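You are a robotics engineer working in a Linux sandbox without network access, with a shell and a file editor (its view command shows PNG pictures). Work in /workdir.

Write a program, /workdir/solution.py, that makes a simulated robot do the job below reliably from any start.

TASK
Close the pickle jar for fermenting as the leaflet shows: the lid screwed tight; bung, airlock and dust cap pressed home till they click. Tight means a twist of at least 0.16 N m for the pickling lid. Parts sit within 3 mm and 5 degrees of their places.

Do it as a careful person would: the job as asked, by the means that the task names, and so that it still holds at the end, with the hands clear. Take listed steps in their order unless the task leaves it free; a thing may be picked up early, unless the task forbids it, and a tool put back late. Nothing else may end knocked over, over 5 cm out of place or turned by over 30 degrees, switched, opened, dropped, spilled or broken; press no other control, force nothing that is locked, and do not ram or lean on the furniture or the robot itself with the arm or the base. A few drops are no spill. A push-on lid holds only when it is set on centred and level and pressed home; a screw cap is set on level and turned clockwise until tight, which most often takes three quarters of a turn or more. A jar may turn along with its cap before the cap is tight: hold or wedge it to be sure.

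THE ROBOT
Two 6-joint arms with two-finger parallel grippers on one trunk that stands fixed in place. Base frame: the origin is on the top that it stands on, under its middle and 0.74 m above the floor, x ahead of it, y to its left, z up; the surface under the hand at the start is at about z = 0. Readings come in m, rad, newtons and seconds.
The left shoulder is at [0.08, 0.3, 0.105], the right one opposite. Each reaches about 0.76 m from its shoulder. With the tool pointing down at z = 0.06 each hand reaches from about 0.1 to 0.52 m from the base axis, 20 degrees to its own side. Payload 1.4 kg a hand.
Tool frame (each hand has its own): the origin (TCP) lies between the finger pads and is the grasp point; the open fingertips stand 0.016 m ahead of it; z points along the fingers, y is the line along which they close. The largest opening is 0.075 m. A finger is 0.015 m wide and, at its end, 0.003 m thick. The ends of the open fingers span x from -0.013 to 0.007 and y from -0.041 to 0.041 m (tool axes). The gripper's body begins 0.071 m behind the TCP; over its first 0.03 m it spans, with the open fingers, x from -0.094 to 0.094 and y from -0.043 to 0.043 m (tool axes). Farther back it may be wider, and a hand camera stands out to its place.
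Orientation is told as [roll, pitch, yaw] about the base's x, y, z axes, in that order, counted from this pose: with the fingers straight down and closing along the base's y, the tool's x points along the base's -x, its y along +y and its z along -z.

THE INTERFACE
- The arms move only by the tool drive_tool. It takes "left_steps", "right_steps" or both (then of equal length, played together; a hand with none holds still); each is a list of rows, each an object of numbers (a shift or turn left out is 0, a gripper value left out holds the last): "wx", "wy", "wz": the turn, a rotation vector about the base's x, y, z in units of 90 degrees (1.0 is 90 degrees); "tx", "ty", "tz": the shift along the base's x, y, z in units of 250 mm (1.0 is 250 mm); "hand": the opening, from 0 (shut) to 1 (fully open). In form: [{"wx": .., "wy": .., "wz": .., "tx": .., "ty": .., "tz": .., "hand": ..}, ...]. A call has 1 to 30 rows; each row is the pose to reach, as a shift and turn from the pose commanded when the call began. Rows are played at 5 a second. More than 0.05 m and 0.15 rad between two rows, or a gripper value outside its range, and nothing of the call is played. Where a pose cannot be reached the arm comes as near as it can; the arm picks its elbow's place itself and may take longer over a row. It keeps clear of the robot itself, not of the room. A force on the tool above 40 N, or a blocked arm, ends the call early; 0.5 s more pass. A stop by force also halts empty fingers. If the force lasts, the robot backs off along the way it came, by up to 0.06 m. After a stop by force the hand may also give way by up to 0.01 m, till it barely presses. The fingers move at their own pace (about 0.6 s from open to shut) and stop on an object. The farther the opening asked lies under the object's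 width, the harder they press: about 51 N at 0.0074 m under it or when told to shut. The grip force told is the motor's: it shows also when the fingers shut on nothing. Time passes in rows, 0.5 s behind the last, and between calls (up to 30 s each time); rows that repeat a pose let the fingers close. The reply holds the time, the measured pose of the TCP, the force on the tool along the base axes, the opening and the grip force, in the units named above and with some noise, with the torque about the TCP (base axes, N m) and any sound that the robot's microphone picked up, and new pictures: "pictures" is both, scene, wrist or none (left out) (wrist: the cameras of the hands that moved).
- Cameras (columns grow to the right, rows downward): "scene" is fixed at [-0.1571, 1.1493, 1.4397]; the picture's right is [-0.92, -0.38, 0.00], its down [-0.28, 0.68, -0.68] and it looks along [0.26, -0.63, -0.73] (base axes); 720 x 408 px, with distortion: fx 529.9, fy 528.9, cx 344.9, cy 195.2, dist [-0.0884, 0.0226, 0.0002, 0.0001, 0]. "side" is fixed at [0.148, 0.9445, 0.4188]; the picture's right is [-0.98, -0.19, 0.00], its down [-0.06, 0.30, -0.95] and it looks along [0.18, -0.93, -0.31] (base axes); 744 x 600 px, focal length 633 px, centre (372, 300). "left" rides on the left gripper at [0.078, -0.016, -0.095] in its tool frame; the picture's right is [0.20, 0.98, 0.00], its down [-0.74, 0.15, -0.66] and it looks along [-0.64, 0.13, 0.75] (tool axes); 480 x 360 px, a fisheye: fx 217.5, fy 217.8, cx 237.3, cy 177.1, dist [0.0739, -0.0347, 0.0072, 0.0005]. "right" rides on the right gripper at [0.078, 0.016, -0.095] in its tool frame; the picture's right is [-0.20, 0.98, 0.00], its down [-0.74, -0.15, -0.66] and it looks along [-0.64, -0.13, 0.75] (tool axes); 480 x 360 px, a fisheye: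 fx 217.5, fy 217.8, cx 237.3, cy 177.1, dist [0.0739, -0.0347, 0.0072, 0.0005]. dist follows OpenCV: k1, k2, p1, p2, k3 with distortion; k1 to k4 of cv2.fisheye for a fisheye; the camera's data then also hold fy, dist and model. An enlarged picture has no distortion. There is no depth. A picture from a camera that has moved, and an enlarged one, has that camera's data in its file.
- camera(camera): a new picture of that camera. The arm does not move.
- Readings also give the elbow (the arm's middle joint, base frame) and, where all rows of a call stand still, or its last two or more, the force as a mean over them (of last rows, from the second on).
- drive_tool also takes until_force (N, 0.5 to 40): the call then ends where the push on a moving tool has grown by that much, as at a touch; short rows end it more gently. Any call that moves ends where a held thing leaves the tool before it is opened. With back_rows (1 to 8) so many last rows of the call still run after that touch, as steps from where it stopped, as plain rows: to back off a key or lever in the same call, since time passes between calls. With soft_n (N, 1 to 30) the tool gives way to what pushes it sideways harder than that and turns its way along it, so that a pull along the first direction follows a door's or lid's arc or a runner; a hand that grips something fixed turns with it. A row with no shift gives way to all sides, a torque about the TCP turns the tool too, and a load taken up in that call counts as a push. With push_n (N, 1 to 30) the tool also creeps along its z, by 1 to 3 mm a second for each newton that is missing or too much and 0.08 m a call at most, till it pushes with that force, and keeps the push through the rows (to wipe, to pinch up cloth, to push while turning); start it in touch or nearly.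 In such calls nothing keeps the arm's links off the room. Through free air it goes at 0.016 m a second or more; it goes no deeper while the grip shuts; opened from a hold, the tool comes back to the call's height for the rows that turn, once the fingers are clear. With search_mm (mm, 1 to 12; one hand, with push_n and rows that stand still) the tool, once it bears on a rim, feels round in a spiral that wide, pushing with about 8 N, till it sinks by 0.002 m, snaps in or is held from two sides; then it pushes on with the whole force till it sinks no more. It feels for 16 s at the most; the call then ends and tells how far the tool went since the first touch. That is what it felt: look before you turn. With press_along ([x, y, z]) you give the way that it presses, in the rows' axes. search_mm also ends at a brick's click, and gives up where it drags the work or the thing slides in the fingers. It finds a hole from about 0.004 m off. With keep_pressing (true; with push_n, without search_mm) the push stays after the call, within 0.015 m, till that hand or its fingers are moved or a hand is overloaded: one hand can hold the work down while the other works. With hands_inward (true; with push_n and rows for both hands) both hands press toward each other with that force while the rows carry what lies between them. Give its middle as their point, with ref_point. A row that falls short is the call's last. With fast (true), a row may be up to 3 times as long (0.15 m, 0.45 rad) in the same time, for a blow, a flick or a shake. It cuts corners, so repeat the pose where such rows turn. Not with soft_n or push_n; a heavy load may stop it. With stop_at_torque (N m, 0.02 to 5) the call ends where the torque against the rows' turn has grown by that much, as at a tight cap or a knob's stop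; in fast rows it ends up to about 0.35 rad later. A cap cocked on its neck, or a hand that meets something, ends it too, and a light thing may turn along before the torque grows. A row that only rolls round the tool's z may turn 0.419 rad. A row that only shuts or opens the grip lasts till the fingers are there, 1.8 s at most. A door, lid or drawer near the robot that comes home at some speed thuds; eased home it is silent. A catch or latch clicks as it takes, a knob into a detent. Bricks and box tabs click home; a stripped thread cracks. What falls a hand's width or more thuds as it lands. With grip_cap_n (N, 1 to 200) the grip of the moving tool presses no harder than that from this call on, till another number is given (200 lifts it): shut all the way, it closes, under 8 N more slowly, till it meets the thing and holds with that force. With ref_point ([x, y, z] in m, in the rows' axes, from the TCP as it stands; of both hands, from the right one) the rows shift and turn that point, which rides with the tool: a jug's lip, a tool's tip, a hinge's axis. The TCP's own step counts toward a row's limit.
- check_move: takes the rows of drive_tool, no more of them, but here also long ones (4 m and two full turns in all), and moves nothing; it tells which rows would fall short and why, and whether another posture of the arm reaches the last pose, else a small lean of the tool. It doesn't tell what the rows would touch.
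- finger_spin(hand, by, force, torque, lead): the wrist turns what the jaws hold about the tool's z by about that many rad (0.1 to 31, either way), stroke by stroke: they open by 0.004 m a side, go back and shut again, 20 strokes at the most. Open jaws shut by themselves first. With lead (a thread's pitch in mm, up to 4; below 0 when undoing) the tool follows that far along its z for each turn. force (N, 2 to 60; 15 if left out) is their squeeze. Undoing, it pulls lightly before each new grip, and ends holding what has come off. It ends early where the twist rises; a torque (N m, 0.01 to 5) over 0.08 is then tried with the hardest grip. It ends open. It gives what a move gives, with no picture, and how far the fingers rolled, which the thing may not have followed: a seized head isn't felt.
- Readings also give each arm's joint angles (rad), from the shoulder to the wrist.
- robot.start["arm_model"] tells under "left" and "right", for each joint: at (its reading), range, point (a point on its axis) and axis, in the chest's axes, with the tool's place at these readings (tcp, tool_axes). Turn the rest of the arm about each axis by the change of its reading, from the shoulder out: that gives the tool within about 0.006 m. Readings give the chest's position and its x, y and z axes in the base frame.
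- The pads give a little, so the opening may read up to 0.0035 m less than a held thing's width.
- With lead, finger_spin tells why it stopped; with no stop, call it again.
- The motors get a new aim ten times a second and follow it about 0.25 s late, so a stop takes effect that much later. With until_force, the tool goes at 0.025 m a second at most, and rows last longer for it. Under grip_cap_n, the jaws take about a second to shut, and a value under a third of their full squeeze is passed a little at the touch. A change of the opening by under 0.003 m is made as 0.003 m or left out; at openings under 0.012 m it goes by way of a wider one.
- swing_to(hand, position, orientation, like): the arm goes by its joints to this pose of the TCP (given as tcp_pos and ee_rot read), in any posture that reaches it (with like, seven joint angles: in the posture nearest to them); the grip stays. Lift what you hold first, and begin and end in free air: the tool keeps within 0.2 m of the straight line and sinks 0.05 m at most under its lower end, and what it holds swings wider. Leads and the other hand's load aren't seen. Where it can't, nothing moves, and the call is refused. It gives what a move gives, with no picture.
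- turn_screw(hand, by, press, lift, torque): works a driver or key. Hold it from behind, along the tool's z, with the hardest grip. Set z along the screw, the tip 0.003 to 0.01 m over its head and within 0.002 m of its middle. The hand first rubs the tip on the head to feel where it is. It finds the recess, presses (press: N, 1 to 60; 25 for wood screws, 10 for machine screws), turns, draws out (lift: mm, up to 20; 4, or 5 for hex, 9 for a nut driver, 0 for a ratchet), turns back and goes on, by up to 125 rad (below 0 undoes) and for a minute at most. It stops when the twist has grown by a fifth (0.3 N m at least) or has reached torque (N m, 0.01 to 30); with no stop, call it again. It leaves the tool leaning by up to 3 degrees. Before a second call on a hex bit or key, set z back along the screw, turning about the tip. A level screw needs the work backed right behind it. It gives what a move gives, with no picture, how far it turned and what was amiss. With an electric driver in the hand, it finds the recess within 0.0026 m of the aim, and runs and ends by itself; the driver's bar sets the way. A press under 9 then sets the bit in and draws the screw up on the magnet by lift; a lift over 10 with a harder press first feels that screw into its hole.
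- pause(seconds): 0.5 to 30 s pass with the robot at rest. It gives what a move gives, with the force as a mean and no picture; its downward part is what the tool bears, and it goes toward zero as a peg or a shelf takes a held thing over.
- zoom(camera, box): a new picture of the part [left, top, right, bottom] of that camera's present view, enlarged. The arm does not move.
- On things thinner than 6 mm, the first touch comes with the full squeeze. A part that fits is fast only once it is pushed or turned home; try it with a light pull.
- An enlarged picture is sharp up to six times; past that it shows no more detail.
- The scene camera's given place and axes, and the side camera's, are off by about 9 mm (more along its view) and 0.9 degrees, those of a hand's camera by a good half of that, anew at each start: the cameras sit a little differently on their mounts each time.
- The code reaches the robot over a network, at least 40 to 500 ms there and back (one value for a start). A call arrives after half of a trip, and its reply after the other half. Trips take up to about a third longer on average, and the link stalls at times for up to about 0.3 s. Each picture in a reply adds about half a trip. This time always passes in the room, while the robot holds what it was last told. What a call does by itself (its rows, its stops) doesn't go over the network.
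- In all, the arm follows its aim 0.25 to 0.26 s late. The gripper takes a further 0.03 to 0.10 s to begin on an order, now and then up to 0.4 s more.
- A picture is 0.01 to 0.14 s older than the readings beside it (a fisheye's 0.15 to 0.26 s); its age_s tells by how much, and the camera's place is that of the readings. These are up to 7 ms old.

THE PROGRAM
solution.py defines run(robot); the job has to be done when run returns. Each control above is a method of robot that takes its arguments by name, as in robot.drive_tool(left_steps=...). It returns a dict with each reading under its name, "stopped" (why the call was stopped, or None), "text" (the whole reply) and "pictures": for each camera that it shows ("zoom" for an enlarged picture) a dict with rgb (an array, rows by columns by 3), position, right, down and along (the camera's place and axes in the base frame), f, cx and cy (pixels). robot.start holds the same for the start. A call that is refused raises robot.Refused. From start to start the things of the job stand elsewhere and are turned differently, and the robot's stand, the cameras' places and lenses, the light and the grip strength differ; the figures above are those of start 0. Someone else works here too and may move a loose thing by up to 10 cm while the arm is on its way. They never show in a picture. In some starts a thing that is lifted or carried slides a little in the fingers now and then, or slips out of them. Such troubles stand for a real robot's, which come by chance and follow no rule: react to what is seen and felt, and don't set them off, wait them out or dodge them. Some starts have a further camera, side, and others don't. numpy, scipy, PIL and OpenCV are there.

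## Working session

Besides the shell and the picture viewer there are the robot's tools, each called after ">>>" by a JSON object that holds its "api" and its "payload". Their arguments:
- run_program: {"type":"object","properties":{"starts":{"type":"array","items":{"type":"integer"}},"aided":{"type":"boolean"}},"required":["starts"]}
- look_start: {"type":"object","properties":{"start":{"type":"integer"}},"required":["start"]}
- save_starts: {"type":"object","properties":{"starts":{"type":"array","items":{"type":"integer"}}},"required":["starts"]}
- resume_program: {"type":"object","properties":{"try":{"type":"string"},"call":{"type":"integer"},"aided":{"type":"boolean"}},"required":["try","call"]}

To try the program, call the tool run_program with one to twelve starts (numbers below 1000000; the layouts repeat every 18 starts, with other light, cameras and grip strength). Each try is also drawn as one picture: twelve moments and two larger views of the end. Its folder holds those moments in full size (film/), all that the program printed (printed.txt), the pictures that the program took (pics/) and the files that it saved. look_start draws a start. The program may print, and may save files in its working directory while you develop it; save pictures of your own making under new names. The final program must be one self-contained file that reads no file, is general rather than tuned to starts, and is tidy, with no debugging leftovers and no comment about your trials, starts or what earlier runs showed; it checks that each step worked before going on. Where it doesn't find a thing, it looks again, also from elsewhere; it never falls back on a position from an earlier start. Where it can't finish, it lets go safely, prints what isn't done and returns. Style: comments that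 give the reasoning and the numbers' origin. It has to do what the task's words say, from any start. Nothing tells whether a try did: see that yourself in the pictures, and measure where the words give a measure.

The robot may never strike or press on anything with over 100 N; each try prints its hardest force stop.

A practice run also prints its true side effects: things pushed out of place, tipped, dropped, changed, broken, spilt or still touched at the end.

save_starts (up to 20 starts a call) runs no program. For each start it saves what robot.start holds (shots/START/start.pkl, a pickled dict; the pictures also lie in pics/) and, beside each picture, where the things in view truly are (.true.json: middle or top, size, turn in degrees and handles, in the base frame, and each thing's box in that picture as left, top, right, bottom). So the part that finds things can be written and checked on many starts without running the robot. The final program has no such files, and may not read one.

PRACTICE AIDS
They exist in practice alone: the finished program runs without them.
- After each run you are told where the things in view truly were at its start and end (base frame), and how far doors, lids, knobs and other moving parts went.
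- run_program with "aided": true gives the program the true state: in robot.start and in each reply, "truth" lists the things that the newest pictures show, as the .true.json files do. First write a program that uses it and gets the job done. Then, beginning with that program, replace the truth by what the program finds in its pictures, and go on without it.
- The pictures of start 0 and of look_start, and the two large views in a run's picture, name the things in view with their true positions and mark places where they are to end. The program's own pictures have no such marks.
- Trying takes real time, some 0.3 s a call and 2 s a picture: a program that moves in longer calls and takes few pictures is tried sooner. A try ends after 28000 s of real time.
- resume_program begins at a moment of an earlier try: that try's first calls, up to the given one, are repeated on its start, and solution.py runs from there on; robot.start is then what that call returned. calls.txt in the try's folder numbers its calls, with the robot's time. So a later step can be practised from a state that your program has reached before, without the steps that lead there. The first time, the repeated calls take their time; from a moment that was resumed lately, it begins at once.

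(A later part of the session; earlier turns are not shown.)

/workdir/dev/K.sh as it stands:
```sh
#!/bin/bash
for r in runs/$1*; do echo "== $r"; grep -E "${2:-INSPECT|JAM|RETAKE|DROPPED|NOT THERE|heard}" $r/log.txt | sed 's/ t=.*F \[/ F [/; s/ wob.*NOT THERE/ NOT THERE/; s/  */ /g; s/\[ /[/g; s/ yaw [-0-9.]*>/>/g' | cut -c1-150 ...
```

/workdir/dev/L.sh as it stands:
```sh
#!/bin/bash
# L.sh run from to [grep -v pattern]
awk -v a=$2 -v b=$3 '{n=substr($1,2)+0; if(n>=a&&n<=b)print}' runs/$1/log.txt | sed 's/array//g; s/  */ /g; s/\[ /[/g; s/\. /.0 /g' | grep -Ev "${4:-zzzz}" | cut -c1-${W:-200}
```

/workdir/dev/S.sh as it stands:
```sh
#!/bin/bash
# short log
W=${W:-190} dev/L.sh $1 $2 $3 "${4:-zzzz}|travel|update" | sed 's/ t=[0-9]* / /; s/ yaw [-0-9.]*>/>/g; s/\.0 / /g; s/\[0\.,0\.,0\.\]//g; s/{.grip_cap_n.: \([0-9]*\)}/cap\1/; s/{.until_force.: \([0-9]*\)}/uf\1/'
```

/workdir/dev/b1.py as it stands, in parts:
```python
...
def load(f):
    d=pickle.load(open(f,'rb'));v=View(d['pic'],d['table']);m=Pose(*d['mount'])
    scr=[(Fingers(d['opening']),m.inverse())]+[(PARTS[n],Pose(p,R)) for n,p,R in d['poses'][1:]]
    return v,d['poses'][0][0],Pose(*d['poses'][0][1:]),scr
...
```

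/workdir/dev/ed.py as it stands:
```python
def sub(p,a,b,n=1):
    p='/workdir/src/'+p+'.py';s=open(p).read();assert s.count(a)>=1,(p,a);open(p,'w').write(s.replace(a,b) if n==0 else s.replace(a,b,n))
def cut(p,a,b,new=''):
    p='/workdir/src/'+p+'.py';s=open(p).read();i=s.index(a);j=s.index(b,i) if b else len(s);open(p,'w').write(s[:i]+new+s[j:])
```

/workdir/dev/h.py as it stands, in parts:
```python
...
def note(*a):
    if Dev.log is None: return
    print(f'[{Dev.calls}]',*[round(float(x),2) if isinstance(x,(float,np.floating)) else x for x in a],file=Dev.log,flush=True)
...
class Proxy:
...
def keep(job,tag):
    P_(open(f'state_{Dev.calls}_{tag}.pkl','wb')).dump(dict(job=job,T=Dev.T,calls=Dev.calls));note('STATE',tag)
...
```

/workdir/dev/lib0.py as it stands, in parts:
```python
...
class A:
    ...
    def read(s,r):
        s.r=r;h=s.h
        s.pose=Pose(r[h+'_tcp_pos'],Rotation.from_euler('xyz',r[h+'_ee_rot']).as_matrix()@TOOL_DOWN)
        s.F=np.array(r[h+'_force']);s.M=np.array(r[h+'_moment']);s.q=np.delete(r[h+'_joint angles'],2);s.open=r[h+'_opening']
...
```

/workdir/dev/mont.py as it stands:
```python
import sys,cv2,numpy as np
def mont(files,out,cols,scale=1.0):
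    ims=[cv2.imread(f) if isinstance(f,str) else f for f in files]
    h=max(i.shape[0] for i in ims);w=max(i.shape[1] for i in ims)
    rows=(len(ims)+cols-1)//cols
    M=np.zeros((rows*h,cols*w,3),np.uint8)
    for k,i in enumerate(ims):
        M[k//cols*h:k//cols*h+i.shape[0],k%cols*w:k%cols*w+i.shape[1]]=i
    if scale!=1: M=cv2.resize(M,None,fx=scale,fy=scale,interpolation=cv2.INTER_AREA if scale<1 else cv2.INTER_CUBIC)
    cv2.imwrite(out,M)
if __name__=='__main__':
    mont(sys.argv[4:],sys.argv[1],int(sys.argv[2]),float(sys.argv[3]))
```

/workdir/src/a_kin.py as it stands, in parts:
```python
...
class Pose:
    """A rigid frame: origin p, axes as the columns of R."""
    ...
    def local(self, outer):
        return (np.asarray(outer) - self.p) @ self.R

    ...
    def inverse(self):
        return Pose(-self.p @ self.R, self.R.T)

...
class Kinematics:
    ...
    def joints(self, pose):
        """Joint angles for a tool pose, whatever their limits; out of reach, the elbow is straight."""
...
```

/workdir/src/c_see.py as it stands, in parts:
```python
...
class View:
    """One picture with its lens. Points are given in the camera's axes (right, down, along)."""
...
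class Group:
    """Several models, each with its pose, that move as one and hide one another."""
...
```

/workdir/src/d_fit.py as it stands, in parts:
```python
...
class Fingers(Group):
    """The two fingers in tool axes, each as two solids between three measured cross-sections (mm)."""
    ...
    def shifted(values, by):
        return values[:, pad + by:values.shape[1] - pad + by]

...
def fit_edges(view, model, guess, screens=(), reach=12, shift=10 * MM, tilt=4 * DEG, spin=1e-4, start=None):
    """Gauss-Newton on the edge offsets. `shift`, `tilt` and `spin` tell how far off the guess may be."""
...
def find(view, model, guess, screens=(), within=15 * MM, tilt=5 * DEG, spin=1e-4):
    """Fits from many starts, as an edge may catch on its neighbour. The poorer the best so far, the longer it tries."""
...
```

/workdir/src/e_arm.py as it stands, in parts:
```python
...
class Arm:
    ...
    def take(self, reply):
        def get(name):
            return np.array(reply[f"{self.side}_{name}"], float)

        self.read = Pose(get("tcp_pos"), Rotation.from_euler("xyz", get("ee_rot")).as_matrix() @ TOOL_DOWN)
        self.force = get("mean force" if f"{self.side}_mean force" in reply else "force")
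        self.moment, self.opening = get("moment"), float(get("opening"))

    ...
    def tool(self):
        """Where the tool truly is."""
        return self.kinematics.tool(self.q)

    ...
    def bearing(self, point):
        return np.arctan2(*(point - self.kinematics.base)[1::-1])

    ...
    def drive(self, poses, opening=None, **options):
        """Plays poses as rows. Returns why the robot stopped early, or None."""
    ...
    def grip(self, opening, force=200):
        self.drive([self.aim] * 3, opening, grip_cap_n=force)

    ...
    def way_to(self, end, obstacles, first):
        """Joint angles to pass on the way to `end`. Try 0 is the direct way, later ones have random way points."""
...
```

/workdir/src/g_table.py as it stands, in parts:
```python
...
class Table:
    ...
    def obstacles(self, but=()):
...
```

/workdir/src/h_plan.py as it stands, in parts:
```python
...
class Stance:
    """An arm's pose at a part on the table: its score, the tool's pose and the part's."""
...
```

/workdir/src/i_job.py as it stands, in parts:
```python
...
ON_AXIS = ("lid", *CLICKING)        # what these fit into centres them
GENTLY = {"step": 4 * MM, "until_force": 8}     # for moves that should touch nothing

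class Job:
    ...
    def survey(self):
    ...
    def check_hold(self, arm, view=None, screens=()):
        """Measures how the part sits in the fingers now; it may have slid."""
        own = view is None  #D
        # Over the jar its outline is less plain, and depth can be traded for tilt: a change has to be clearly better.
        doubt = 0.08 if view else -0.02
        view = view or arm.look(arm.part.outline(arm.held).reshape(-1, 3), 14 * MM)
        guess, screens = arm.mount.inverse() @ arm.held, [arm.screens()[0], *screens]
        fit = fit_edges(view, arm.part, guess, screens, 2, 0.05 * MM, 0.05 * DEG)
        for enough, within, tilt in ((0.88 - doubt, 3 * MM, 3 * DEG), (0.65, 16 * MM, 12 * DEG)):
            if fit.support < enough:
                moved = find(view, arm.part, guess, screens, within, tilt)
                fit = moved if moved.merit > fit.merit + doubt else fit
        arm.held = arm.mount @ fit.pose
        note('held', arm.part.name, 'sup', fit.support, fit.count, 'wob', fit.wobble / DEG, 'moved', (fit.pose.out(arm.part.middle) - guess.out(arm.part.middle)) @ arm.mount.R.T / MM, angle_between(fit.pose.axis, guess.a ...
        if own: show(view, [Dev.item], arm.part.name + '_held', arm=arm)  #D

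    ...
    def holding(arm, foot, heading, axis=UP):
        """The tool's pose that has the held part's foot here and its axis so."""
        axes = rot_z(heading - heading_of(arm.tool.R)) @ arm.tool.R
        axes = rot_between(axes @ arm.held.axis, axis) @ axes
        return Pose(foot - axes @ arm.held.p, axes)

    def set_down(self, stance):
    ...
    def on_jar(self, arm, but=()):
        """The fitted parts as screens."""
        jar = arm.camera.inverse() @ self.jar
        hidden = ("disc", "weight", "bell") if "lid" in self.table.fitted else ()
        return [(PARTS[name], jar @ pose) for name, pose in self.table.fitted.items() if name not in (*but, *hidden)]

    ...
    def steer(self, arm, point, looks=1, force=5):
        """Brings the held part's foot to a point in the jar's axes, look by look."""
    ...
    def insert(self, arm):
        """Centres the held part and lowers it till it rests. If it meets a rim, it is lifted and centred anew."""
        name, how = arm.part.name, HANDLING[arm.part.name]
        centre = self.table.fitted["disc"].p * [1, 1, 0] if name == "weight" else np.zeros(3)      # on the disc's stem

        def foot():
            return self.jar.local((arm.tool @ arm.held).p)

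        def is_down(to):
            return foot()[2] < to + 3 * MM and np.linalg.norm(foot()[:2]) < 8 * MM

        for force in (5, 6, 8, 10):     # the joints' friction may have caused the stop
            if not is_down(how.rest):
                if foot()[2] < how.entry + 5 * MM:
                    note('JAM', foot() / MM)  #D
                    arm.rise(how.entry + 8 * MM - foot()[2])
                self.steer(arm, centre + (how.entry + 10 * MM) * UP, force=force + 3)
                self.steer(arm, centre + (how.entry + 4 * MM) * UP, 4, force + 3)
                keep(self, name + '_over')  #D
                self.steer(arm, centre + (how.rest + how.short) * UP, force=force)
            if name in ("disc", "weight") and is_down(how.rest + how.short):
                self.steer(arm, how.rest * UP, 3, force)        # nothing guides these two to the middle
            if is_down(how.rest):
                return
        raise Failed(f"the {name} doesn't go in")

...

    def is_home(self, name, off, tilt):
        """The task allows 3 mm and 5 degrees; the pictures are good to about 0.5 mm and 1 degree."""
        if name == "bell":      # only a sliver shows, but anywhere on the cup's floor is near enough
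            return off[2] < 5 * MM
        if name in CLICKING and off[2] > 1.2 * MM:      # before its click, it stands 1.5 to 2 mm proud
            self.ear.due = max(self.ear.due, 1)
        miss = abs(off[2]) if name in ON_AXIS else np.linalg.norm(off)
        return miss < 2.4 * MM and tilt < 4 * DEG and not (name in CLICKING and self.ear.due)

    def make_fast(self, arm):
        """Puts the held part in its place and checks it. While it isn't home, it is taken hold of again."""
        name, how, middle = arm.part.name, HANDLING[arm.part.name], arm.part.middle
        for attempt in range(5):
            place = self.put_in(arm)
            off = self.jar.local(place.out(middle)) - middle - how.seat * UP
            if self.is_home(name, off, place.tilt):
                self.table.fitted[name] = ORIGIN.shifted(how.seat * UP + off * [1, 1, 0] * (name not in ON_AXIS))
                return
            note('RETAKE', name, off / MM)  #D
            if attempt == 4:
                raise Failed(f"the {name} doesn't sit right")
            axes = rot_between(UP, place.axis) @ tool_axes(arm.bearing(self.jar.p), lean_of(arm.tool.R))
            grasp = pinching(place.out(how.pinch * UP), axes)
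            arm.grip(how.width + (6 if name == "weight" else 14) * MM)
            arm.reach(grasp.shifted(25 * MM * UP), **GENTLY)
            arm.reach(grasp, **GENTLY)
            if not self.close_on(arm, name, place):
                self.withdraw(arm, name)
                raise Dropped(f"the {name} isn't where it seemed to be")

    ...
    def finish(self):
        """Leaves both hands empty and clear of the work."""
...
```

View /workdir/pics/m.jpg

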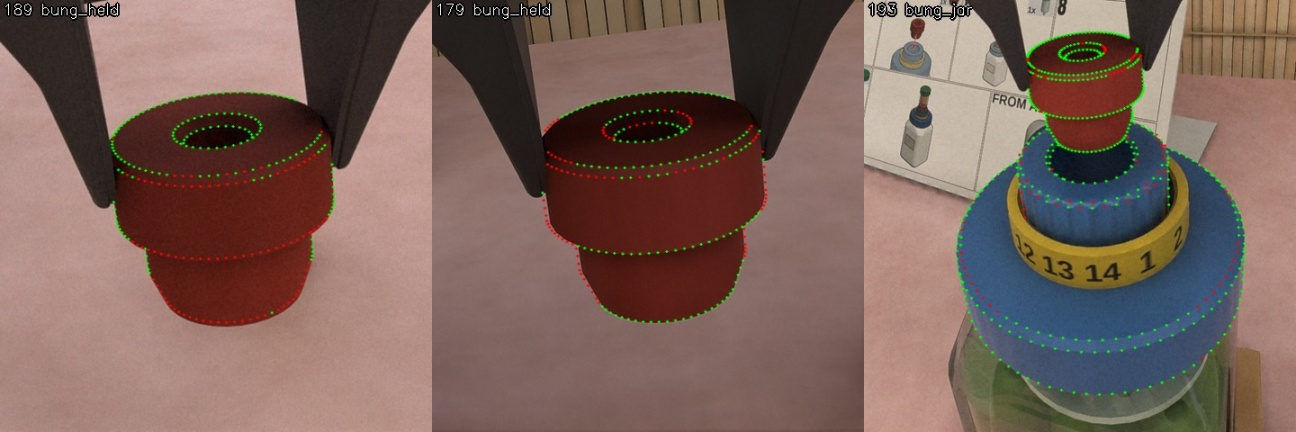

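```bash
cd /workdir && cat > dev/w3.py <<'EOF'
exec(open('/workdir/dev/h.py').read())
for name in ('bung','ring'):
 res={}
 for f in sorted(glob.glob(f'runs/02[48]*/o/*{name}_held.pkl'))[:12]:
    st=pickle.load(open(f,'rb'));v=View(st['pic'],st['table']);mount=Pose(*st['mount']);pose=Pose(*st['poses'][0][1:]);fing=[(Fingers(st['opening']),mount.inverse())]
    a=(mount@pose).R[1];b=np.cross(a,UP)
    for sq,bu in itertools.product((0,.01,.02,.03),(0,.01,.02)):
        m=Group([(PARTS[name],Pose(np.zeros(3),np.eye(3)-sq*np.outer(a,a)+bu*np.outer(b,b)))],PARTS[name].middle)
        fit=max((fit_edges(v,m,pose,fing,r,3*MM,3*DEG) for r in (4,10)),key=lambda f:f.merit)
        res.setdefault((sq,bu),[]).append([fit.support,(mount@fit.pose).local(PINCH)@b/MM])
 for k,x in res.items(): x=np.array(x);print(name,k,'sup %.2f min %.2f pinch %.2f +- %.2f'%(x[:,0].mean(),x[:,0].min(),x[:,1].mean(),x[:,1].std()))
EOF
python dev/w3.py
```

```text
bung (0, 0) sup 0.63 min 0.57 pinch -0.56 +- 0.95
bung (0, 0.01) sup 0.65 min 0.57 pinch -0.64 +- 0.89
bung (0, 0.02) sup 0.66 min 0.61 pinch -0.82 +- 0.83
bung (0.01, 0) sup 0.71 min 0.63 pinch -0.06 +- 0.60
bung (0.01, 0.01) sup 0.74 min 0.66 pinch -0.28 +- 0.62
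bung (0.01, 0.02) sup 0.78 min 0.66 pinch -0.51 +- 0.65
bung (0.02, 0) sup 0.84 min 0.78 pinch 0.20 +- 0.66
bung (0.02, 0.01) sup 0.84 min 0.78 pinch -0.01 +- 0.67
bung (0.02, 0.02) sup 0.84 min 0.78 pinch -0.21 +- 0.67
bung (0.03, 0) sup 0.84 min 0.76 pinch 0.59 +- 0.67
bung (0.03, 0.01) sup 0.84 min 0.76 pinch 0.40 +- 0.67
bung (0.03, 0.02) sup 0.83 min 0.73 pinch 0.21 +- 0.67
ring (0, 0) sup 0.91 min 0.80 pinch -0.05 +- 0.39
ring (0, 0.01) sup 0.91 min 0.80 pinch -0.24 +- 0.39
ring (0, 0.02) sup 0.90 min 0.78 pinch -0.41 +- 0.39
ring (0.01, 0) sup 0.89 min 0.77 pinch 0.64 +- 0.39
ring (0.01, 0.01) sup 0.87 min 0.76 pinch 0.48 +- 0.41
ring (0.01, 0.02) sup 0.83 min 0.74 pinch 0.38 +- 0.39
ring (0.02, 0) sup 0.77 min 0.70 pinch 1.50 +- 0.44
ring (0.02, 0.01) sup 0.74 min 0.66 pinch 1.60 +- 0.55
ring (0.02, 0.02) sup 0.73 min 0.67 pinch 1.66 +- 0.62
ring (0.03, 0) sup 0.67 min 0.62 pinch 2.87 +- 1.06
ring (0.03, 0.01) sup 0.67 min 0.62 pinch 2.84 +- 1.11
ring (0.03, 0.02) sup 0.67 min 0.62 pinch 2.79 +- 1.07
```

```bash
cd /workdir && cat > /tmp/e.py <<'EOF'
exec(open('/workdir/dev/ed.py').read())
sub('i_job','''        fit = fit_edges(view, arm.part, guess, screens, 2, 0.05 * MM, 0.05 * DEG)
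''','''        model = arm.part
        if model.name == "bung":        # the grip makes it 2 % narrower, which would pass for 3 mm of distance
            strain = arm.held.R.T @ np.diag([1.003, 0.978, 1.003]) @ arm.held.R
            model = Group([(model, Pose(np.zeros(3), strain))], model.middle)
        fit = fit_edges(view, model, guess, screens, 2, 0.05 * MM, 0.05 * DEG)
''')
sub('i_job',"moved = find(view, arm.part, guess, screens, within, tilt)","moved = find(view, model, guess, screens, within, tilt)")
sub('i_job',"self.steer(arm, how.rest * UP, 3, force)","self.steer(arm, how.rest * UP, 5, force)")
sub('i_job','''    def is_home(self, name, off, tilt):
        """The task allows 3 mm and 5 degrees; the pictures are good to about 0.5 mm and 1 degree."""''','''    def is_home(self, name, off, tilt, strictly):
        """The task allows 3 mm and 5 degrees; the pictures are good to about 0.5 mm and 1 degree."""''')
sub('i_job','''        miss = abs(off[2]) if name in ON_AXIS else np.linalg.norm(off)
        return miss < 2.4 * MM and tilt < 4 * DEG and not (name in CLICKING and self.ear.due)''','''        if name in IN_BRINE and np.linalg.norm(off[:2]) > (1.6 if strictly else 2.4) * MM:      # the glass adds doubt
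            return False
        return abs(off[2]) < 2.4 * MM and tilt < 4 * DEG and not (name in CLICKING and self.ear.due)''')
sub('i_job',"self.is_home(name, off, place.tilt)","self.is_home(name, off, place.tilt, strictly=attempt < 2)")
sub('i_job','''if name in ("disc", "weight") and is_down(how.rest + how.short):
                self.steer(arm, how.rest * UP, 5, force)        # nothing guides these two to the middle''','''if name in IN_BRINE and is_down(how.rest + how.short):
                self.steer(arm, how.rest * UP, 5, force)''')
sub('i_job','''GENTLY = {''','''IN_BRINE = ("disc", "weight")       # nothing guides these to the middle
GENTLY = {''')
sub('i_job','''hidden = ("disc", "weight", "bell")''','''hidden = (*IN_BRINE, "bell")''')
EOF
python /tmp/e.py; cat > dev/drop.py <<'EOF'
# practice only: lets each listed part go once in mid-carry
def with_drops(names,seed,lo=.1,hi=1.):
    def run(robot):
        robot=Proxy(robot);job=Job(robot);todo=set(names)
        rnd=np.random.default_rng([seed,int(robot.start['pictures']['left']['rgb'].sum())]);carry,fast=Job.carry_to_jar,Job.make_fast
        def drop(self,arm):
            todo.remove(arm.part.name);how=HANDLING[arm.part.name]
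            way=arm.way_to(arm.kinematics.joints(self.holding(arm,self.jar.p*[1,1,0]+how.arrival*UP,arm.bearing(self.jar.p))),self.table.obstacles(),0)
            k=max(int(len(way)*rnd.uniform(lo,hi)),1);poses=[arm.kinematics.tool(q-arm.offsets) for q in (way+way[-1:])[:k+2]]
            if len(poses)>25: arm.drive(poses[:-20]);poses=poses[-20:]
            rows=arm.rows(poses)
            for r in rows[arm.side+'_steps'][-2:]: r['hand']=min((arm.opening+.008)/WIDEST,1)
            r=robot.drive_tool(**rows);arm.take(r);arm.aim=arm.read if r['stopped'] else poses[-1];arm.grip(0)
        def carry2(self,arm):
            if arm.part.name in todo: drop(self,arm)
            carry(self,arm)
        def dry(self,arm):
            if arm.part.name in todo: drop(self,arm)
            note('RECOVERED',arm.part.name)
            p=arm.tool@arm.held;self.set_down(Stance(1,arm,arm.tool.shifted(-p.p[2]*UP),ORIGIN.shifted(p.p*[1,1,0])))
        Job.carry_to_jar=carry2
        job.survey();keep(job,'survey')
        for name in PARTS:
            try: job.fit(name)
            except (Failed,robot.Refused) as e:
                print(name,'FAILED',e);note('FAILED',name,e);Job.make_fast=dry;job.finish()
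        job.finish()
    return run
EOF
cat > solution.py <<'EOF'
exec(open('/workdir/dev/h.py').read());exec(open('/workdir/dev/drop.py').read())
run=with_drops(PARTS,0)
EOF
```

```text
(no output)
```

>>> {"api": "run_program", "payload": {"starts": [22,18,25], "aided": true}}

```text
start 22: the program ran to its end; ended at 786 s after 345 calls; force stops 0; side effects: pj lid on the floor; picture: runs/029_start22/film.png
truly, at the start (base frame, m): pressing disc middle [0.407, 0.252, 0.02], turned -14.0 degrees; stoneware weight middle [0.157, 0.041, 0.014], turned 141.0 degrees; day ring middle [0.337, 0.373, 0.006], turned -106.0 degrees; airlock bell middle [0.454, -0.14, 0.017], turned 133.0 degrees; pickling lid middle [0.49, 0.127, 0.021], turned 107.0 degrees; rubber bung middle [0.288, 0.083, 0.013], turned 41.0 degrees; airlock middle [0.323, -0.452, 0.038], turned -153.0 degrees; dust cap middle [0.338, -0.383, 0.007], turned -2.0 degrees; airlock block middle [0.44, -0.24, 0.014], turned -90.0 degrees; pickle jar middle [0.4, -0.02, 0.086], turned -90.0 degrees; pickling leaflet middle [0.694, 0.271, 0.133], turned -91.0 degrees; canning jar middle [0.75, -0.44, 0.059], turned -76.0 degrees
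truly, at the end (base frame, m): pressing disc middle [0.399, -0.02, 0.14], turned -50.0 degrees; stoneware weight middle [0.399, -0.02, 0.139], turned 2.0 degrees; day ring middle [0.432, 0.265, 0.006], turned -135.0 degrees; airlock bell middle [0.456, -0.092, 0.017], turned 125.0 degrees; pickling lid middle [0.815, -0.134, -0.719], turned 39.0 degrees; rubber bung middle [0.227, -0.018, 0.013], turned -146.0 degrees; airlock middle [0.47, -0.147, 0.018], turned 177.0 degrees; dust cap middle [0.437, -0.259, 0.035], turned 23.0 degrees; airlock block middle [0.449, -0.244, 0.014], turned -90.0 degrees
lid FAILED no hand can get at the lid
airlock FAILED no hand can get at the airlock
bell FAILED no hand can get at the bell

start 18: the program ran to its end; ended at 1142 s after 515 calls; force stops 0; side effects: pj dust on the floor; picture: runs/029_start18/film.png
truly, at the start (base frame, m): pressing disc middle [0.39, 0.095, 0.02], turned -143.0 degrees; stoneware weight middle [0.457, 0.36, 0.014], turned -89.0 degrees; day ring middle [0.261, 0.198, 0.006], turned 167.0 degrees; airlock bell middle [0.259, -0.182, 0.017], turned -38.0 degrees; pickling lid middle [0.168, 0.085, 0.021], turned -165.0 degrees; rubber bung middle [0.533, -0.233, 0.013], turned -75.0 degrees; airlock middle [0.225, -0.331, 0.038], turned 50.0 degrees; dust cap middle [0.323, -0.414, 0.007], turned 67.0 degrees; airlock block middle [0.39, -0.29, 0.014], turned -90.0 degrees; pickle jar middle [0.35, -0.07, 0.086], turned -90.0 degrees; pickling leaflet middle [0.66, 0.245, 0.133], turned -92.0 degrees; canning jar middle [0.7, -0.49, 0.059], turned -76.0 degrees; canning jar middle [0.67, -0.6, 0.059], turned -101.0 degrees
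truly, at the end (base frame, m): pressing disc middle [0.349, -0.068, 0.14], turned -87.0 degrees; stoneware weight middle [0.349, -0.067, 0.139], turned -133.0 degrees; day ring middle [0.351, -0.07, 0.173], turned 168.0 degrees; airlock bell middle [0.393, -0.189, 0.012], turned -160.0 degrees; pickling lid middle [0.35, -0.07, 0.17], turned 81.0 degrees; rubber bung middle [0.35, -0.07, 0.19], turned -142.0 degrees; airlock middle [0.354, -0.233, 0.018], turned -88.0 degrees; dust cap middle [-1.423, -2.335, -0.718], turned -121.0 degrees; airlock block middle [0.393, -0.297, 0.014], turned -88.0 degrees; pickle jar middle [0.351, -0.07, 0.086], turned -90.0 degrees; canning jar middle [0.67, -0.6, 0.059], turned -101.0 degrees; canning jar middle [0.7, -0.49, 0.059], turned -76.0 degrees; pickling leaflet middle [0.66, 0.245, 0.133], turned -92.0 degrees
Putting the weight back to start afresh: the weight doesn't go in.
airlock FAILED no hand can get at the airlock
bell FAILED no hand can get at the bell
cap FAILED no hand can get at the cap

start 25: the program ran to its end; ended at 940 s after 385 calls; force stops 0; side effects: none; picture: runs/029_start25/film.png
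truly, at the start (base frame, m): pressing disc middle [0.287, 0.103, 0.02], turned 11.0 degrees; stoneware weight middle [0.264, 0.21, 0.014], turned -148.0 degrees; day ring middle [0.388, 0.06, 0.006], turned 83.0 degrees; airlock bell middle [0.226, -0.307, 0.017], turned -61.0 degrees; pickling lid middle [0.154, 0.002, 0.021], turned 127.0 degrees; rubber bung middle [0.412, -0.109, 0.013], turned -11.0 degrees; airlock middle [0.479, -0.103, 0.038], turned 35.0 degrees; dust cap middle [0.154, -0.167, 0.007], turned -53.0 degrees; airlock block middle [0.34, -0.29, 0.014], turned -90.0 degrees; pickling leaflet middle [0.559, 0.211, 0.133], turned -96.0 degrees; pickle jar middle [0.3, -0.07, 0.086], turned -90.0 degrees; canning jar middle [0.65, -0.49, 0.059], turned -76.0 degrees; canning jar middle [0.62, -0.6, 0.059], turned -101.0 degrees
truly, at the end (base frame, m): pressing disc middle [0.299, -0.07, 0.14], turned 2.0 degrees; stoneware weight middle [0.299, -0.07, 0.139], turned -174.0 degrees; day ring middle [0.415, -0.021, 0.006], turned 44.0 degrees; airlock bell middle [0.295, -0.6, 0.017], turned -137.0 degrees; pickling lid middle [0.17, -0.364, 0.021], turned -68.0 degrees; rubber bung middle [0.175, 0.029, 0.013], turned 130.0 degrees; airlock middle [0.296, -0.049, 0.174], turned 65.0 degrees; dust cap middle [0.476, -0.102, 0.007], turned -102.0 degrees; airlock block middle [0.34, -0.29, 0.014], turned -90.0 degrees; pickling leaflet middle [0.559, 0.211, 0.133], turned -96.0 degrees; pickle jar middle [0.3, -0.07, 0.086], turned -90.0 degrees; canning jar middle [0.65, -0.49, 0.059], turned -76.0 degrees; canning jar middle [0.62, -0.6, 0.059], turned -101.0 degrees
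lid FAILED no hand can get at the lid
airlock FAILED no hand can get at the airlock
```

```bash
cd /workdir; dev/K.sh 029 'JAM|RETAKE|DROPPED|NOT THERE|pop|via|thud|crack|FAILED|RECOV|_done|SET DOWN'
```

```text
== runs/029_start18
[30] F [2.3,1.4,2.5] M [-0.04,0.05,0.02] o 20.7 0.0 {'heard': 'thud'}
[31] DROPPED disc [27.8 48.7 249.4]
[35] DROPPED disc
[72] STATE disc_done
[84] F [-0.9,0.5,0.2] M [0.,-0.01,0.] o 47.4 0.2 {'heard': 'thud'}
[85] DROPPED weight [140.7 272.2 163.6]
[85] DROPPED weight
[118] JAM [-3.2 -2.6 141.4]
[131] JAM [9.7 -12.3 163.9]
[144] JAM [13.3 -12.5 150. ]
[162] SET DOWN [539.9 178.9 -2.5] [-0.1 0.1 57.3]
[191] STATE weight_done
[205] F [0.2,0.4,0.8] M [0.01,0.03,0.05] o 53.6 0.0 {'heard': 'thud'}
[206] DROPPED lid [-80.2 121. 262.2]
[206] DROPPED lid
[210] measure lid sup 0.44 292 NOT THERE
[279] STATE lid_done
[285] measure ring sup 0.17 187 NOT THERE
[302] F [-1.1,1.3,-2.] M [0.01,-0.02,-0.01] o 63.3 0.1 {'heard': 'thud'}
[303] DROPPED ring [30.1 209.8 266.3]
[303] DROPPED ring
[333] STATE ring_done
[347] DROPPED bung [147.9 -101.8 170.9]
[347] DROPPED bung
[351] PLAN bung 0.12 right lean 19 twist 6 direct -1 via [223.4 -30.5 16.5] tilt 90.0 lean -2.0
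[367] SET DOWN [222.6 -31.5 18.2] [-44.9 35.6 0.1]
[370] PLAN bung 0.4 right lean -24 twist 79 direct -1 via [370. -220. 0.] tilt 0.0 lean 44.0
[386] SET DOWN [369.7 -219.9 -1.8] [-0.1 -0.1 57.3]
[429] STATE bung_done
[446] F [-0.6,-0.4,-1.6] M [0.,-0.03,0.01] o 40.7 0.0 {'heard': 'thud'}
[447] DROPPED airlock [-37.9 -84.1 298.6]
[447] DROPPED airlock
[451] FAILED airlock no hand can get at the airlock
[465] F [-1.3,-0.7,-1.2] M [0.01,0.,0.04] o 30.7 0.1 {'heard': 'thud'}
[466] DROPPED bell
[472] FAILED bell no hand can get at the bell
[485] F [-0.4,-0.2,-1.1] M [0.,-0.03,-0.01] o 49.6 0.1 {'heard': 'thud'}
[486] F [-1.1,-0.5,-0.9] M [-0.02,-0.03,-0.01] o 0.0 39.7 {'heard': 'thud'}
[486] DROPPED cap
[512] FAILED cap no hand can get at the cap
airlock FAILED no hand can get at the airlock
bell FAILED no hand can get at the bell
cap FAILED no hand can get at the cap
== runs/029_start22
[29] DROPPED disc [30.1 207.2 177.7]
[29] DROPPED disc
[63] STATE disc_done
[76] F [-0.9,-1.2,-1.9] M [0.04,-0.03,0.01] o 48.4 0.0 {'heard': 'thud'}
[77] DROPPED weight [-118.3 42.5 257.3]
[77] DROPPED weight
[83] PLAN weight 0.3 right lean 46 twist 15 direct -1 via [211.5 -23.8 4.5] tilt 12.45 lean -31.55
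[99] SET DOWN [211.2 -20.8 1. ] [-4.2 10.7 56.1]
[131] STATE weight_done
[143] F [0.9,-0.5,1.] M [0.01,0.01,-0.03] o 53.4 0.0 {'heard': 'thud'}
[144] F [-0.2,-0.5,-0.3] M [0.,0.01,0.] o 0.0 40.5 {'heard': 'thud, thud'}
[144] DROPPED lid [-2. 5.6 223.5]
[147] DROPPED lid
[151] FAILED lid no hand can get at the lid
[165] DROPPED ring
[179] DROPPED ring
[194] RECOVERED ring
[198] SET DOWN [422.1 265.1 -0.1] [-0.1 -0. 57.3]
[201] STATE ring_done
[205] measure bung sup 0.36 311 NOT THERE
[208] PLAN bung 0.2 left lean 42 twist -69 direct -1 via [205.4 -22.2 3.3] tilt 17.35 lean -30.65
[224] SET DOWN [205.7 -21.7 11.7] [14.9 6.9 54.9]
[241] F [-1.4,-0.9,-2.3] M [0.04,-0.03,-0.01] o 39.4 0.1 {'heard': 'thud'}
[242] DROPPED bung
[246] PLAN bung 0.22 left lean -5 twist 56 direct -1 via [208. -15.8 3. ] tilt 15.88 lean 48.12
[262] SET DOWN [207.9 -15.2 5.8] [6.5 -14. 55.2]
[279] RECOVERED bung
[283] SET DOWN [212.2 -16. 0.4] [-0.1 0. 57.3]
[286] STATE bung_done
[299] DROPPED airlock
[305] FAILED airlock no hand can get at the airlock
[306] FAILED bell no hand can get at the bell
[318] F [0.7,1.1,1.1] M [0.02,0.,0.] o 48.4 0.0 {'heard': 'thud'}
[319] DROPPED cap
[337] RECOVERED cap
[341] SET DOWN [423.7 -256.4 28.2] [-2. -0. 57.3]
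[344] STATE cap_done
lid FAILED no hand can get at the lid
airlock FAILED no hand can get at the airlock
bell FAILED no hand can get at the bell
== runs/029_start25
[29] F [-0.5,-0.8,-0.9] M [0.04,-0.03,0.04] o 20.6 0.1 {'heard': 'thud'}
[30] DROPPED disc [-15.3 124.7 207. ]
[30] DROPPED disc
[58] STATE disc_done
[72] DROPPED weight [-11.6 206. 176.9]
[72] DROPPED weight
[102] STATE weight_done
[115] F [-0.8,1.6,-1.9] M [-0.02,0.01,-0.01] o 53.4 0.1 {'heard': 'thud'}
[116] DROPPED lid [-78. -42.7 314.3]
[116] DROPPED lid
[122] measure lid sup 0.44 291 NOT THERE
[125] FAILED lid no hand can get at the lid
[139] F [-0.7,1.9,-2.2] M [-0.02,0.03,0.01] o 63.2 0.0 {'heard': 'thud'}
[140] DROPPED ring
[161] RECOVERED ring
[165] SET DOWN [408.2 -20.5 -1. ] [0.1 -0.4 57.3]
[168] STATE ring_done
[183] F [1.1,0.6,1.] M [0.05,-0.02,0.05] o 37.4 0.1 {'heard': 'thud'}
[184] DROPPED bung
[202] PLAN bung 0.39 left lean -22 twist 79 direct -1 via [170. 20. 0.] tilt 0.0 lean 44.0
[219] SET DOWN [170.4 19.5 5.1] [-0.3 -0.1 57.3]
[235] RECOVERED bung
[239] SET DOWN [168.9 27. 1.1] [0.1 0.1 57.3]
[242] STATE bung_done
[256] DROPPED airlock
[260] PLAN airlock 0.03 left lean -19 twist 101 direct -1 via [184.5 133.4 54.3] tilt 121.12 lean -30.88
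[267] measure airlock sup 0.41 96 NOT THERE
[272] PLAN airlock 0.31 right lean 64 twist 3 direct -1 via [450. -180. 0.] tilt 0.0 lean -28.0
[277] measure airlock sup 0.34 96 NOT THERE
[282] FAILED airlock no hand can get at the airlock
[287] measure bell sup 0.23 149 NOT THERE
[290] PLAN bell 0.02 right lean -19 twist -73 direct -1 via [452.2 -281.7 24.1] tilt 113.72 lean 46.28
[307] F [-2.,0.6,-0.7] M [-0.03,-0.04,-0.02] o 31.0 0.1 {'heard': 'thud'}
[308] DROPPED bell
[323] RECOVERED bell
[327] SET DOWN [284. -592.9 -4.1] [-1.2 1.4 57.3]
[330] STATE bell_done
[330] PLAN cap 0.36 right lean -20 twist -49 direct 0.23 via [410. -180. 0.] tilt 0.0 lean -20.0
[346] SET DOWN [408.8 -179. 0.2] [0.1 -0.3 57.3]
[361] F [0.6,-0.1,-1.1] M [0.03,0.01,0.02] o 49.3 0.0 {'heard': 'thud'}
[362] DROPPED cap
[377] RECOVERED cap
[381] SET DOWN [469.8 -103.7 -1. ] [-0.1 -0.1 57.3]
[384] STATE cap_done
lid FAILED no hand can get at the lid
airlock FAILED no hand can get at the airlock
```

```bash
cd /workdir && dev/S.sh 029_start18 30 135 'lag|measure|STATE|PLAN|allowed|jar sup' | grep -E 'REL|INSPECT|JAM|stopped|held.*sup 0.[0-5]' | sed 's/ M \[.*\] o / o /; s/ off \[.*//; s/ foot \[[^]]*\]//' | cut -c1-130;  grep -E 'INSPECT weight' runs/029_start18/log.txt
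```

```text
[35] INSPECT disc sup 0.25 171 [11.6 4.1 116.5] [-2.3 -3 ] due 0 <disc [62 100 20] tilt 0>
[35] INSPECT disc sup 0.51 166 [-15.8 -8.6 167.1] [-2.7 -0.8] due 0 <disc [62 100 20] tilt 0>
[55] REL [-9.8 -11 199.5] axis [0.6 -0.7] <disc [-10 -11 200] tilt 1>
[57] REL [-0.9 -0.1 190.9] axis [0.2 -0.2] <disc [-1 0 191] tilt 0>
[59] REL [-0.5 0.5 187.1] axis [0.2 -0.1] <disc [-1 1 187] tilt 0>
[61] REL [0.7 1.4 148.4] axis [0.1 -0.3] <disc [0 2 149] tilt 0>
[63] REL [0.4 1.6 141.1] axis [-0.2 -0.1] <disc [0 2 141] tilt 0>
[65] REL [0.4 1 141.8] axis [-0.3 -0.1] <disc [0 2 142] tilt 0>
[67] REL [0.8 -0.3 142.9] axis [-0.3 -0.1] <disc [0 0 143] tilt 0>
[69] REL [-0.1 0.4 141 ] axis [-0.2 -0.2] <disc [0 1 141] tilt 0>
[72] INSPECT disc sup 0.87 169 [-0.2 0.3 119.7] [0.1 0 ] due 0 <disc [-1 1 140] tilt 0>
[102] REL [-1.1 0.5 192.8] axis [-0.1 -0.9] <weight [-2 1 193] tilt 1>
[104] REL [-0.1 1.4 184.6] axis [0.3 -0.8] <weight [-1 2 185] tilt 1>
[106] REL [0.3 1.9 180 ] axis [0.1 -0.5] <weight [0 2 180] tilt 0>
[108] REL [0.7 1.2 179.9] axis [-0.2 -0.1] <weight [0 2 180] tilt 0>
[110] REL [0.9 0.8 180.9] axis [-0.3 0 ] <weight [0 1 181] tilt 0>
[112] REL [0.6 1 183.2] axis [-0.2 -0.1] <weight [0 1 184] tilt 0>
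[114] REL [-1.2 1.1 145.8] axis [0.2 -0.4] <weight [-2 1 146] tilt 0>
[116] REL [3.2 -3.5 152.2] axis [11.2 -11 ] <weight [-1 1 141] tilt 0>
[117] l 8r [-4.2,4.4,-13.9] [-10.9,-11.3,0.1] uf5 -> [345.8,-64.6,156.3] F [-0.3,1.6,-1.6] o 40.7 50.7 stopped in row 4 (left hand
[118] REL [-0.6 -4.4 155 ] axis [10.8 -7.5] <weight [-2 2 140] tilt 2>
[118] JAM [-3.2 -2.6 141.4]
[121] REL [4.1 0.2 171.2] axis [4.1 -5.8] <weight [0 4 170] tilt 15>
[123] REL [-5.6 10.2 167.6] axis [4.6 -4.1] <weight [-4 7 178] tilt 22>
[125] REL [-0.4 0.7 178.7] axis [1.7 -1.7] <weight [0 -2 190] tilt 28>
[127] REL [-3.7 3.8 178 ] axis [0.9 -0.9] <weight [-1 -1 191] tilt 30>
[129] REL [-3.4 3.4 178.1] axis [1 -1.1] <weight [1 -4 195] tilt 31>
[131] REL [8.2 -10.4 177.7] axis [-6.2 7.9] <weight [8 -12 179] tilt 36>
[131] JAM [9.7 -12.3 163.9]
[134] held weight sup 0.56 180 wob 0.31 moved [-6.4 1.4 17.1] 9.85 pinch 17.8 25.28 <weight [1 -3 191] tilt 27>
[134] REL [13.4 -14.2 187.4] axis [-9.2 5.5] <weight [1 -3 191] tilt 27>
[191] INSPECT weight sup 0.75 158 [  0.    1.4 124. ] [-0.3 -0. ] due 0 <weight [ -1   2 139] tilt 0 yaw -133.0>
```

```bash
cd /workdir && grep ' held weight' runs/029_start18/log.txt | sed 's/  */ /g' | cut -c1-100 | sed -n 7,14p; python dev/mont.py pics/m.jpg 3 0.9 runs/029_start18/o/1{14,16,25}_weight_jar.jpg
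```

```text
[110] held weight sup 0.83 179 wob 0.07 moved [-0. 0. 0.] 0.01 pinch 0.7 19.06 <weight [ 0 1 181] ti
[112] held weight sup 0.81 179 wob 0.07 moved [-0. 0. 0.] 0.01 pinch 0.8 19.06 <weight [ 0 1 184] ti
[114] held weight sup 0.66 168 wob 0.07 moved [0. 0. 0.] 0.01 pinch 0.7 19.1 <weight [ -2 1 146] til
[116] held weight sup 0.82 79 wob 0.39 moved [-10.7 0.9 -7.4] 15.52 pinch 3.9 5.8 <weight [ -1 1 141
[118] held weight sup 0.8 87 wob 0.35 moved [-2. -3.3 -2. ] 2.56 pinch 4.5 3.17 <weight [ -2 2 140] 
[121] held weight sup 0.76 93 wob 0.44 moved [ 8.2 3.3 12.4] 7.14 pinch 7.8 16.31 <weight [ 0 4 170]
[123] held weight sup 0.63 112 wob 0.32 moved [15.7 -0.3 -0.8] 5.87 pinch 2.0 28.95 <weight [ -4 7 1
[125] held weight sup 0.74 191 wob 0.16 moved [ 0.2 -0.4 0.9] 2.29 pinch 2.1 29.59 <weight [ 0 -2 19
```

View /workdir/pics/m.jpg

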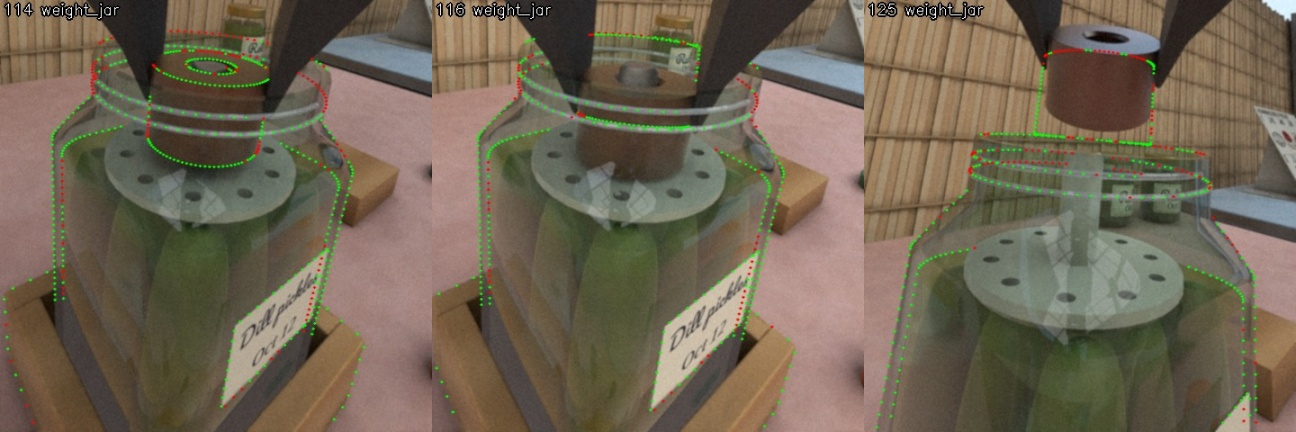

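```bash
cd /workdir && f(){ dev/S.sh $1 $2 $3 'lag' | grep -E 'measure|PLAN|allowed' | sed 's/ wob.* err/ err/; s/ off \[[^]]*\]//' | cut -c1-150; }; f 029_start25 116 126; f 029_start22 147 151;  f 029_start22 299 306; f 029_start18 447 472; f 029_start18 486 512;  python dev/mont.py pics/m.jpg 4 0.6 runs/029_start25/o/12[2-5]_lid.jpg runs/029_start22/o/305_airlock.jpg runs/029_start18/o/451_airlock.jpg runs/029_start18/o/472_bell.jpg runs/029_start18/o/512_cap.jpg runs/029_start22/o/151_lid.jpg runs/029_start18/o/210_lid.jpg
```

```text
[122] measure lid sup 0.44 291 err [-142.4 358.3 56.9] TUMBLED 170 <lid [-162 -282 31] tilt 135> NOT T
[125] measure lid sup 0.74 190 err [-22.8 -7.7 55.1] TUMBLED 136 <lid [-162 -282 31] tilt 135> 
[151] measure lid sup 0.66 296 err [-91.2 311.2 -30.6] TUMBLED 124 <lid [415 -114 -719] tilt 0> 
[305] measure airlock sup 0.67 88 err [-19.5 -57.1 16.8] TUMBLED 94 <airlock [70 -127 18] tilt 90>
[306] PLAN cap 1.13 right lean 40 twist 0 direct 1.13
[451] measure airlock sup 0.93 66 err [-37.4 5.6 19.3] TUMBLED 90 <airlock [2 -152 18] tilt 90> 
[452] PLAN bell 1.04 right lean 44 twist 72 direct 1.04
[453] allowed? right -2 44 every row is in reach
[456] measure bell sup 0.93 149 err [-3.9 -6.2 -2 ] 
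[458] measure bell sup 0.78 148 err [-4 -3.4 0.4] 
[460] measure bell sup 0.8 149 err [-4 -2.2 0.5] 
[472] measure bell sup 0.89 92 err [3.8 -14.8 10 ] TUMBLED 94 <bell [42 -119 12] tilt 90> 
[512] measure cap sup 0.61 215 err [2170.1 2392.8 -77.9] TUMBLED 58 <cap [-1774 -2265 -718] tilt 90 yaw 
```

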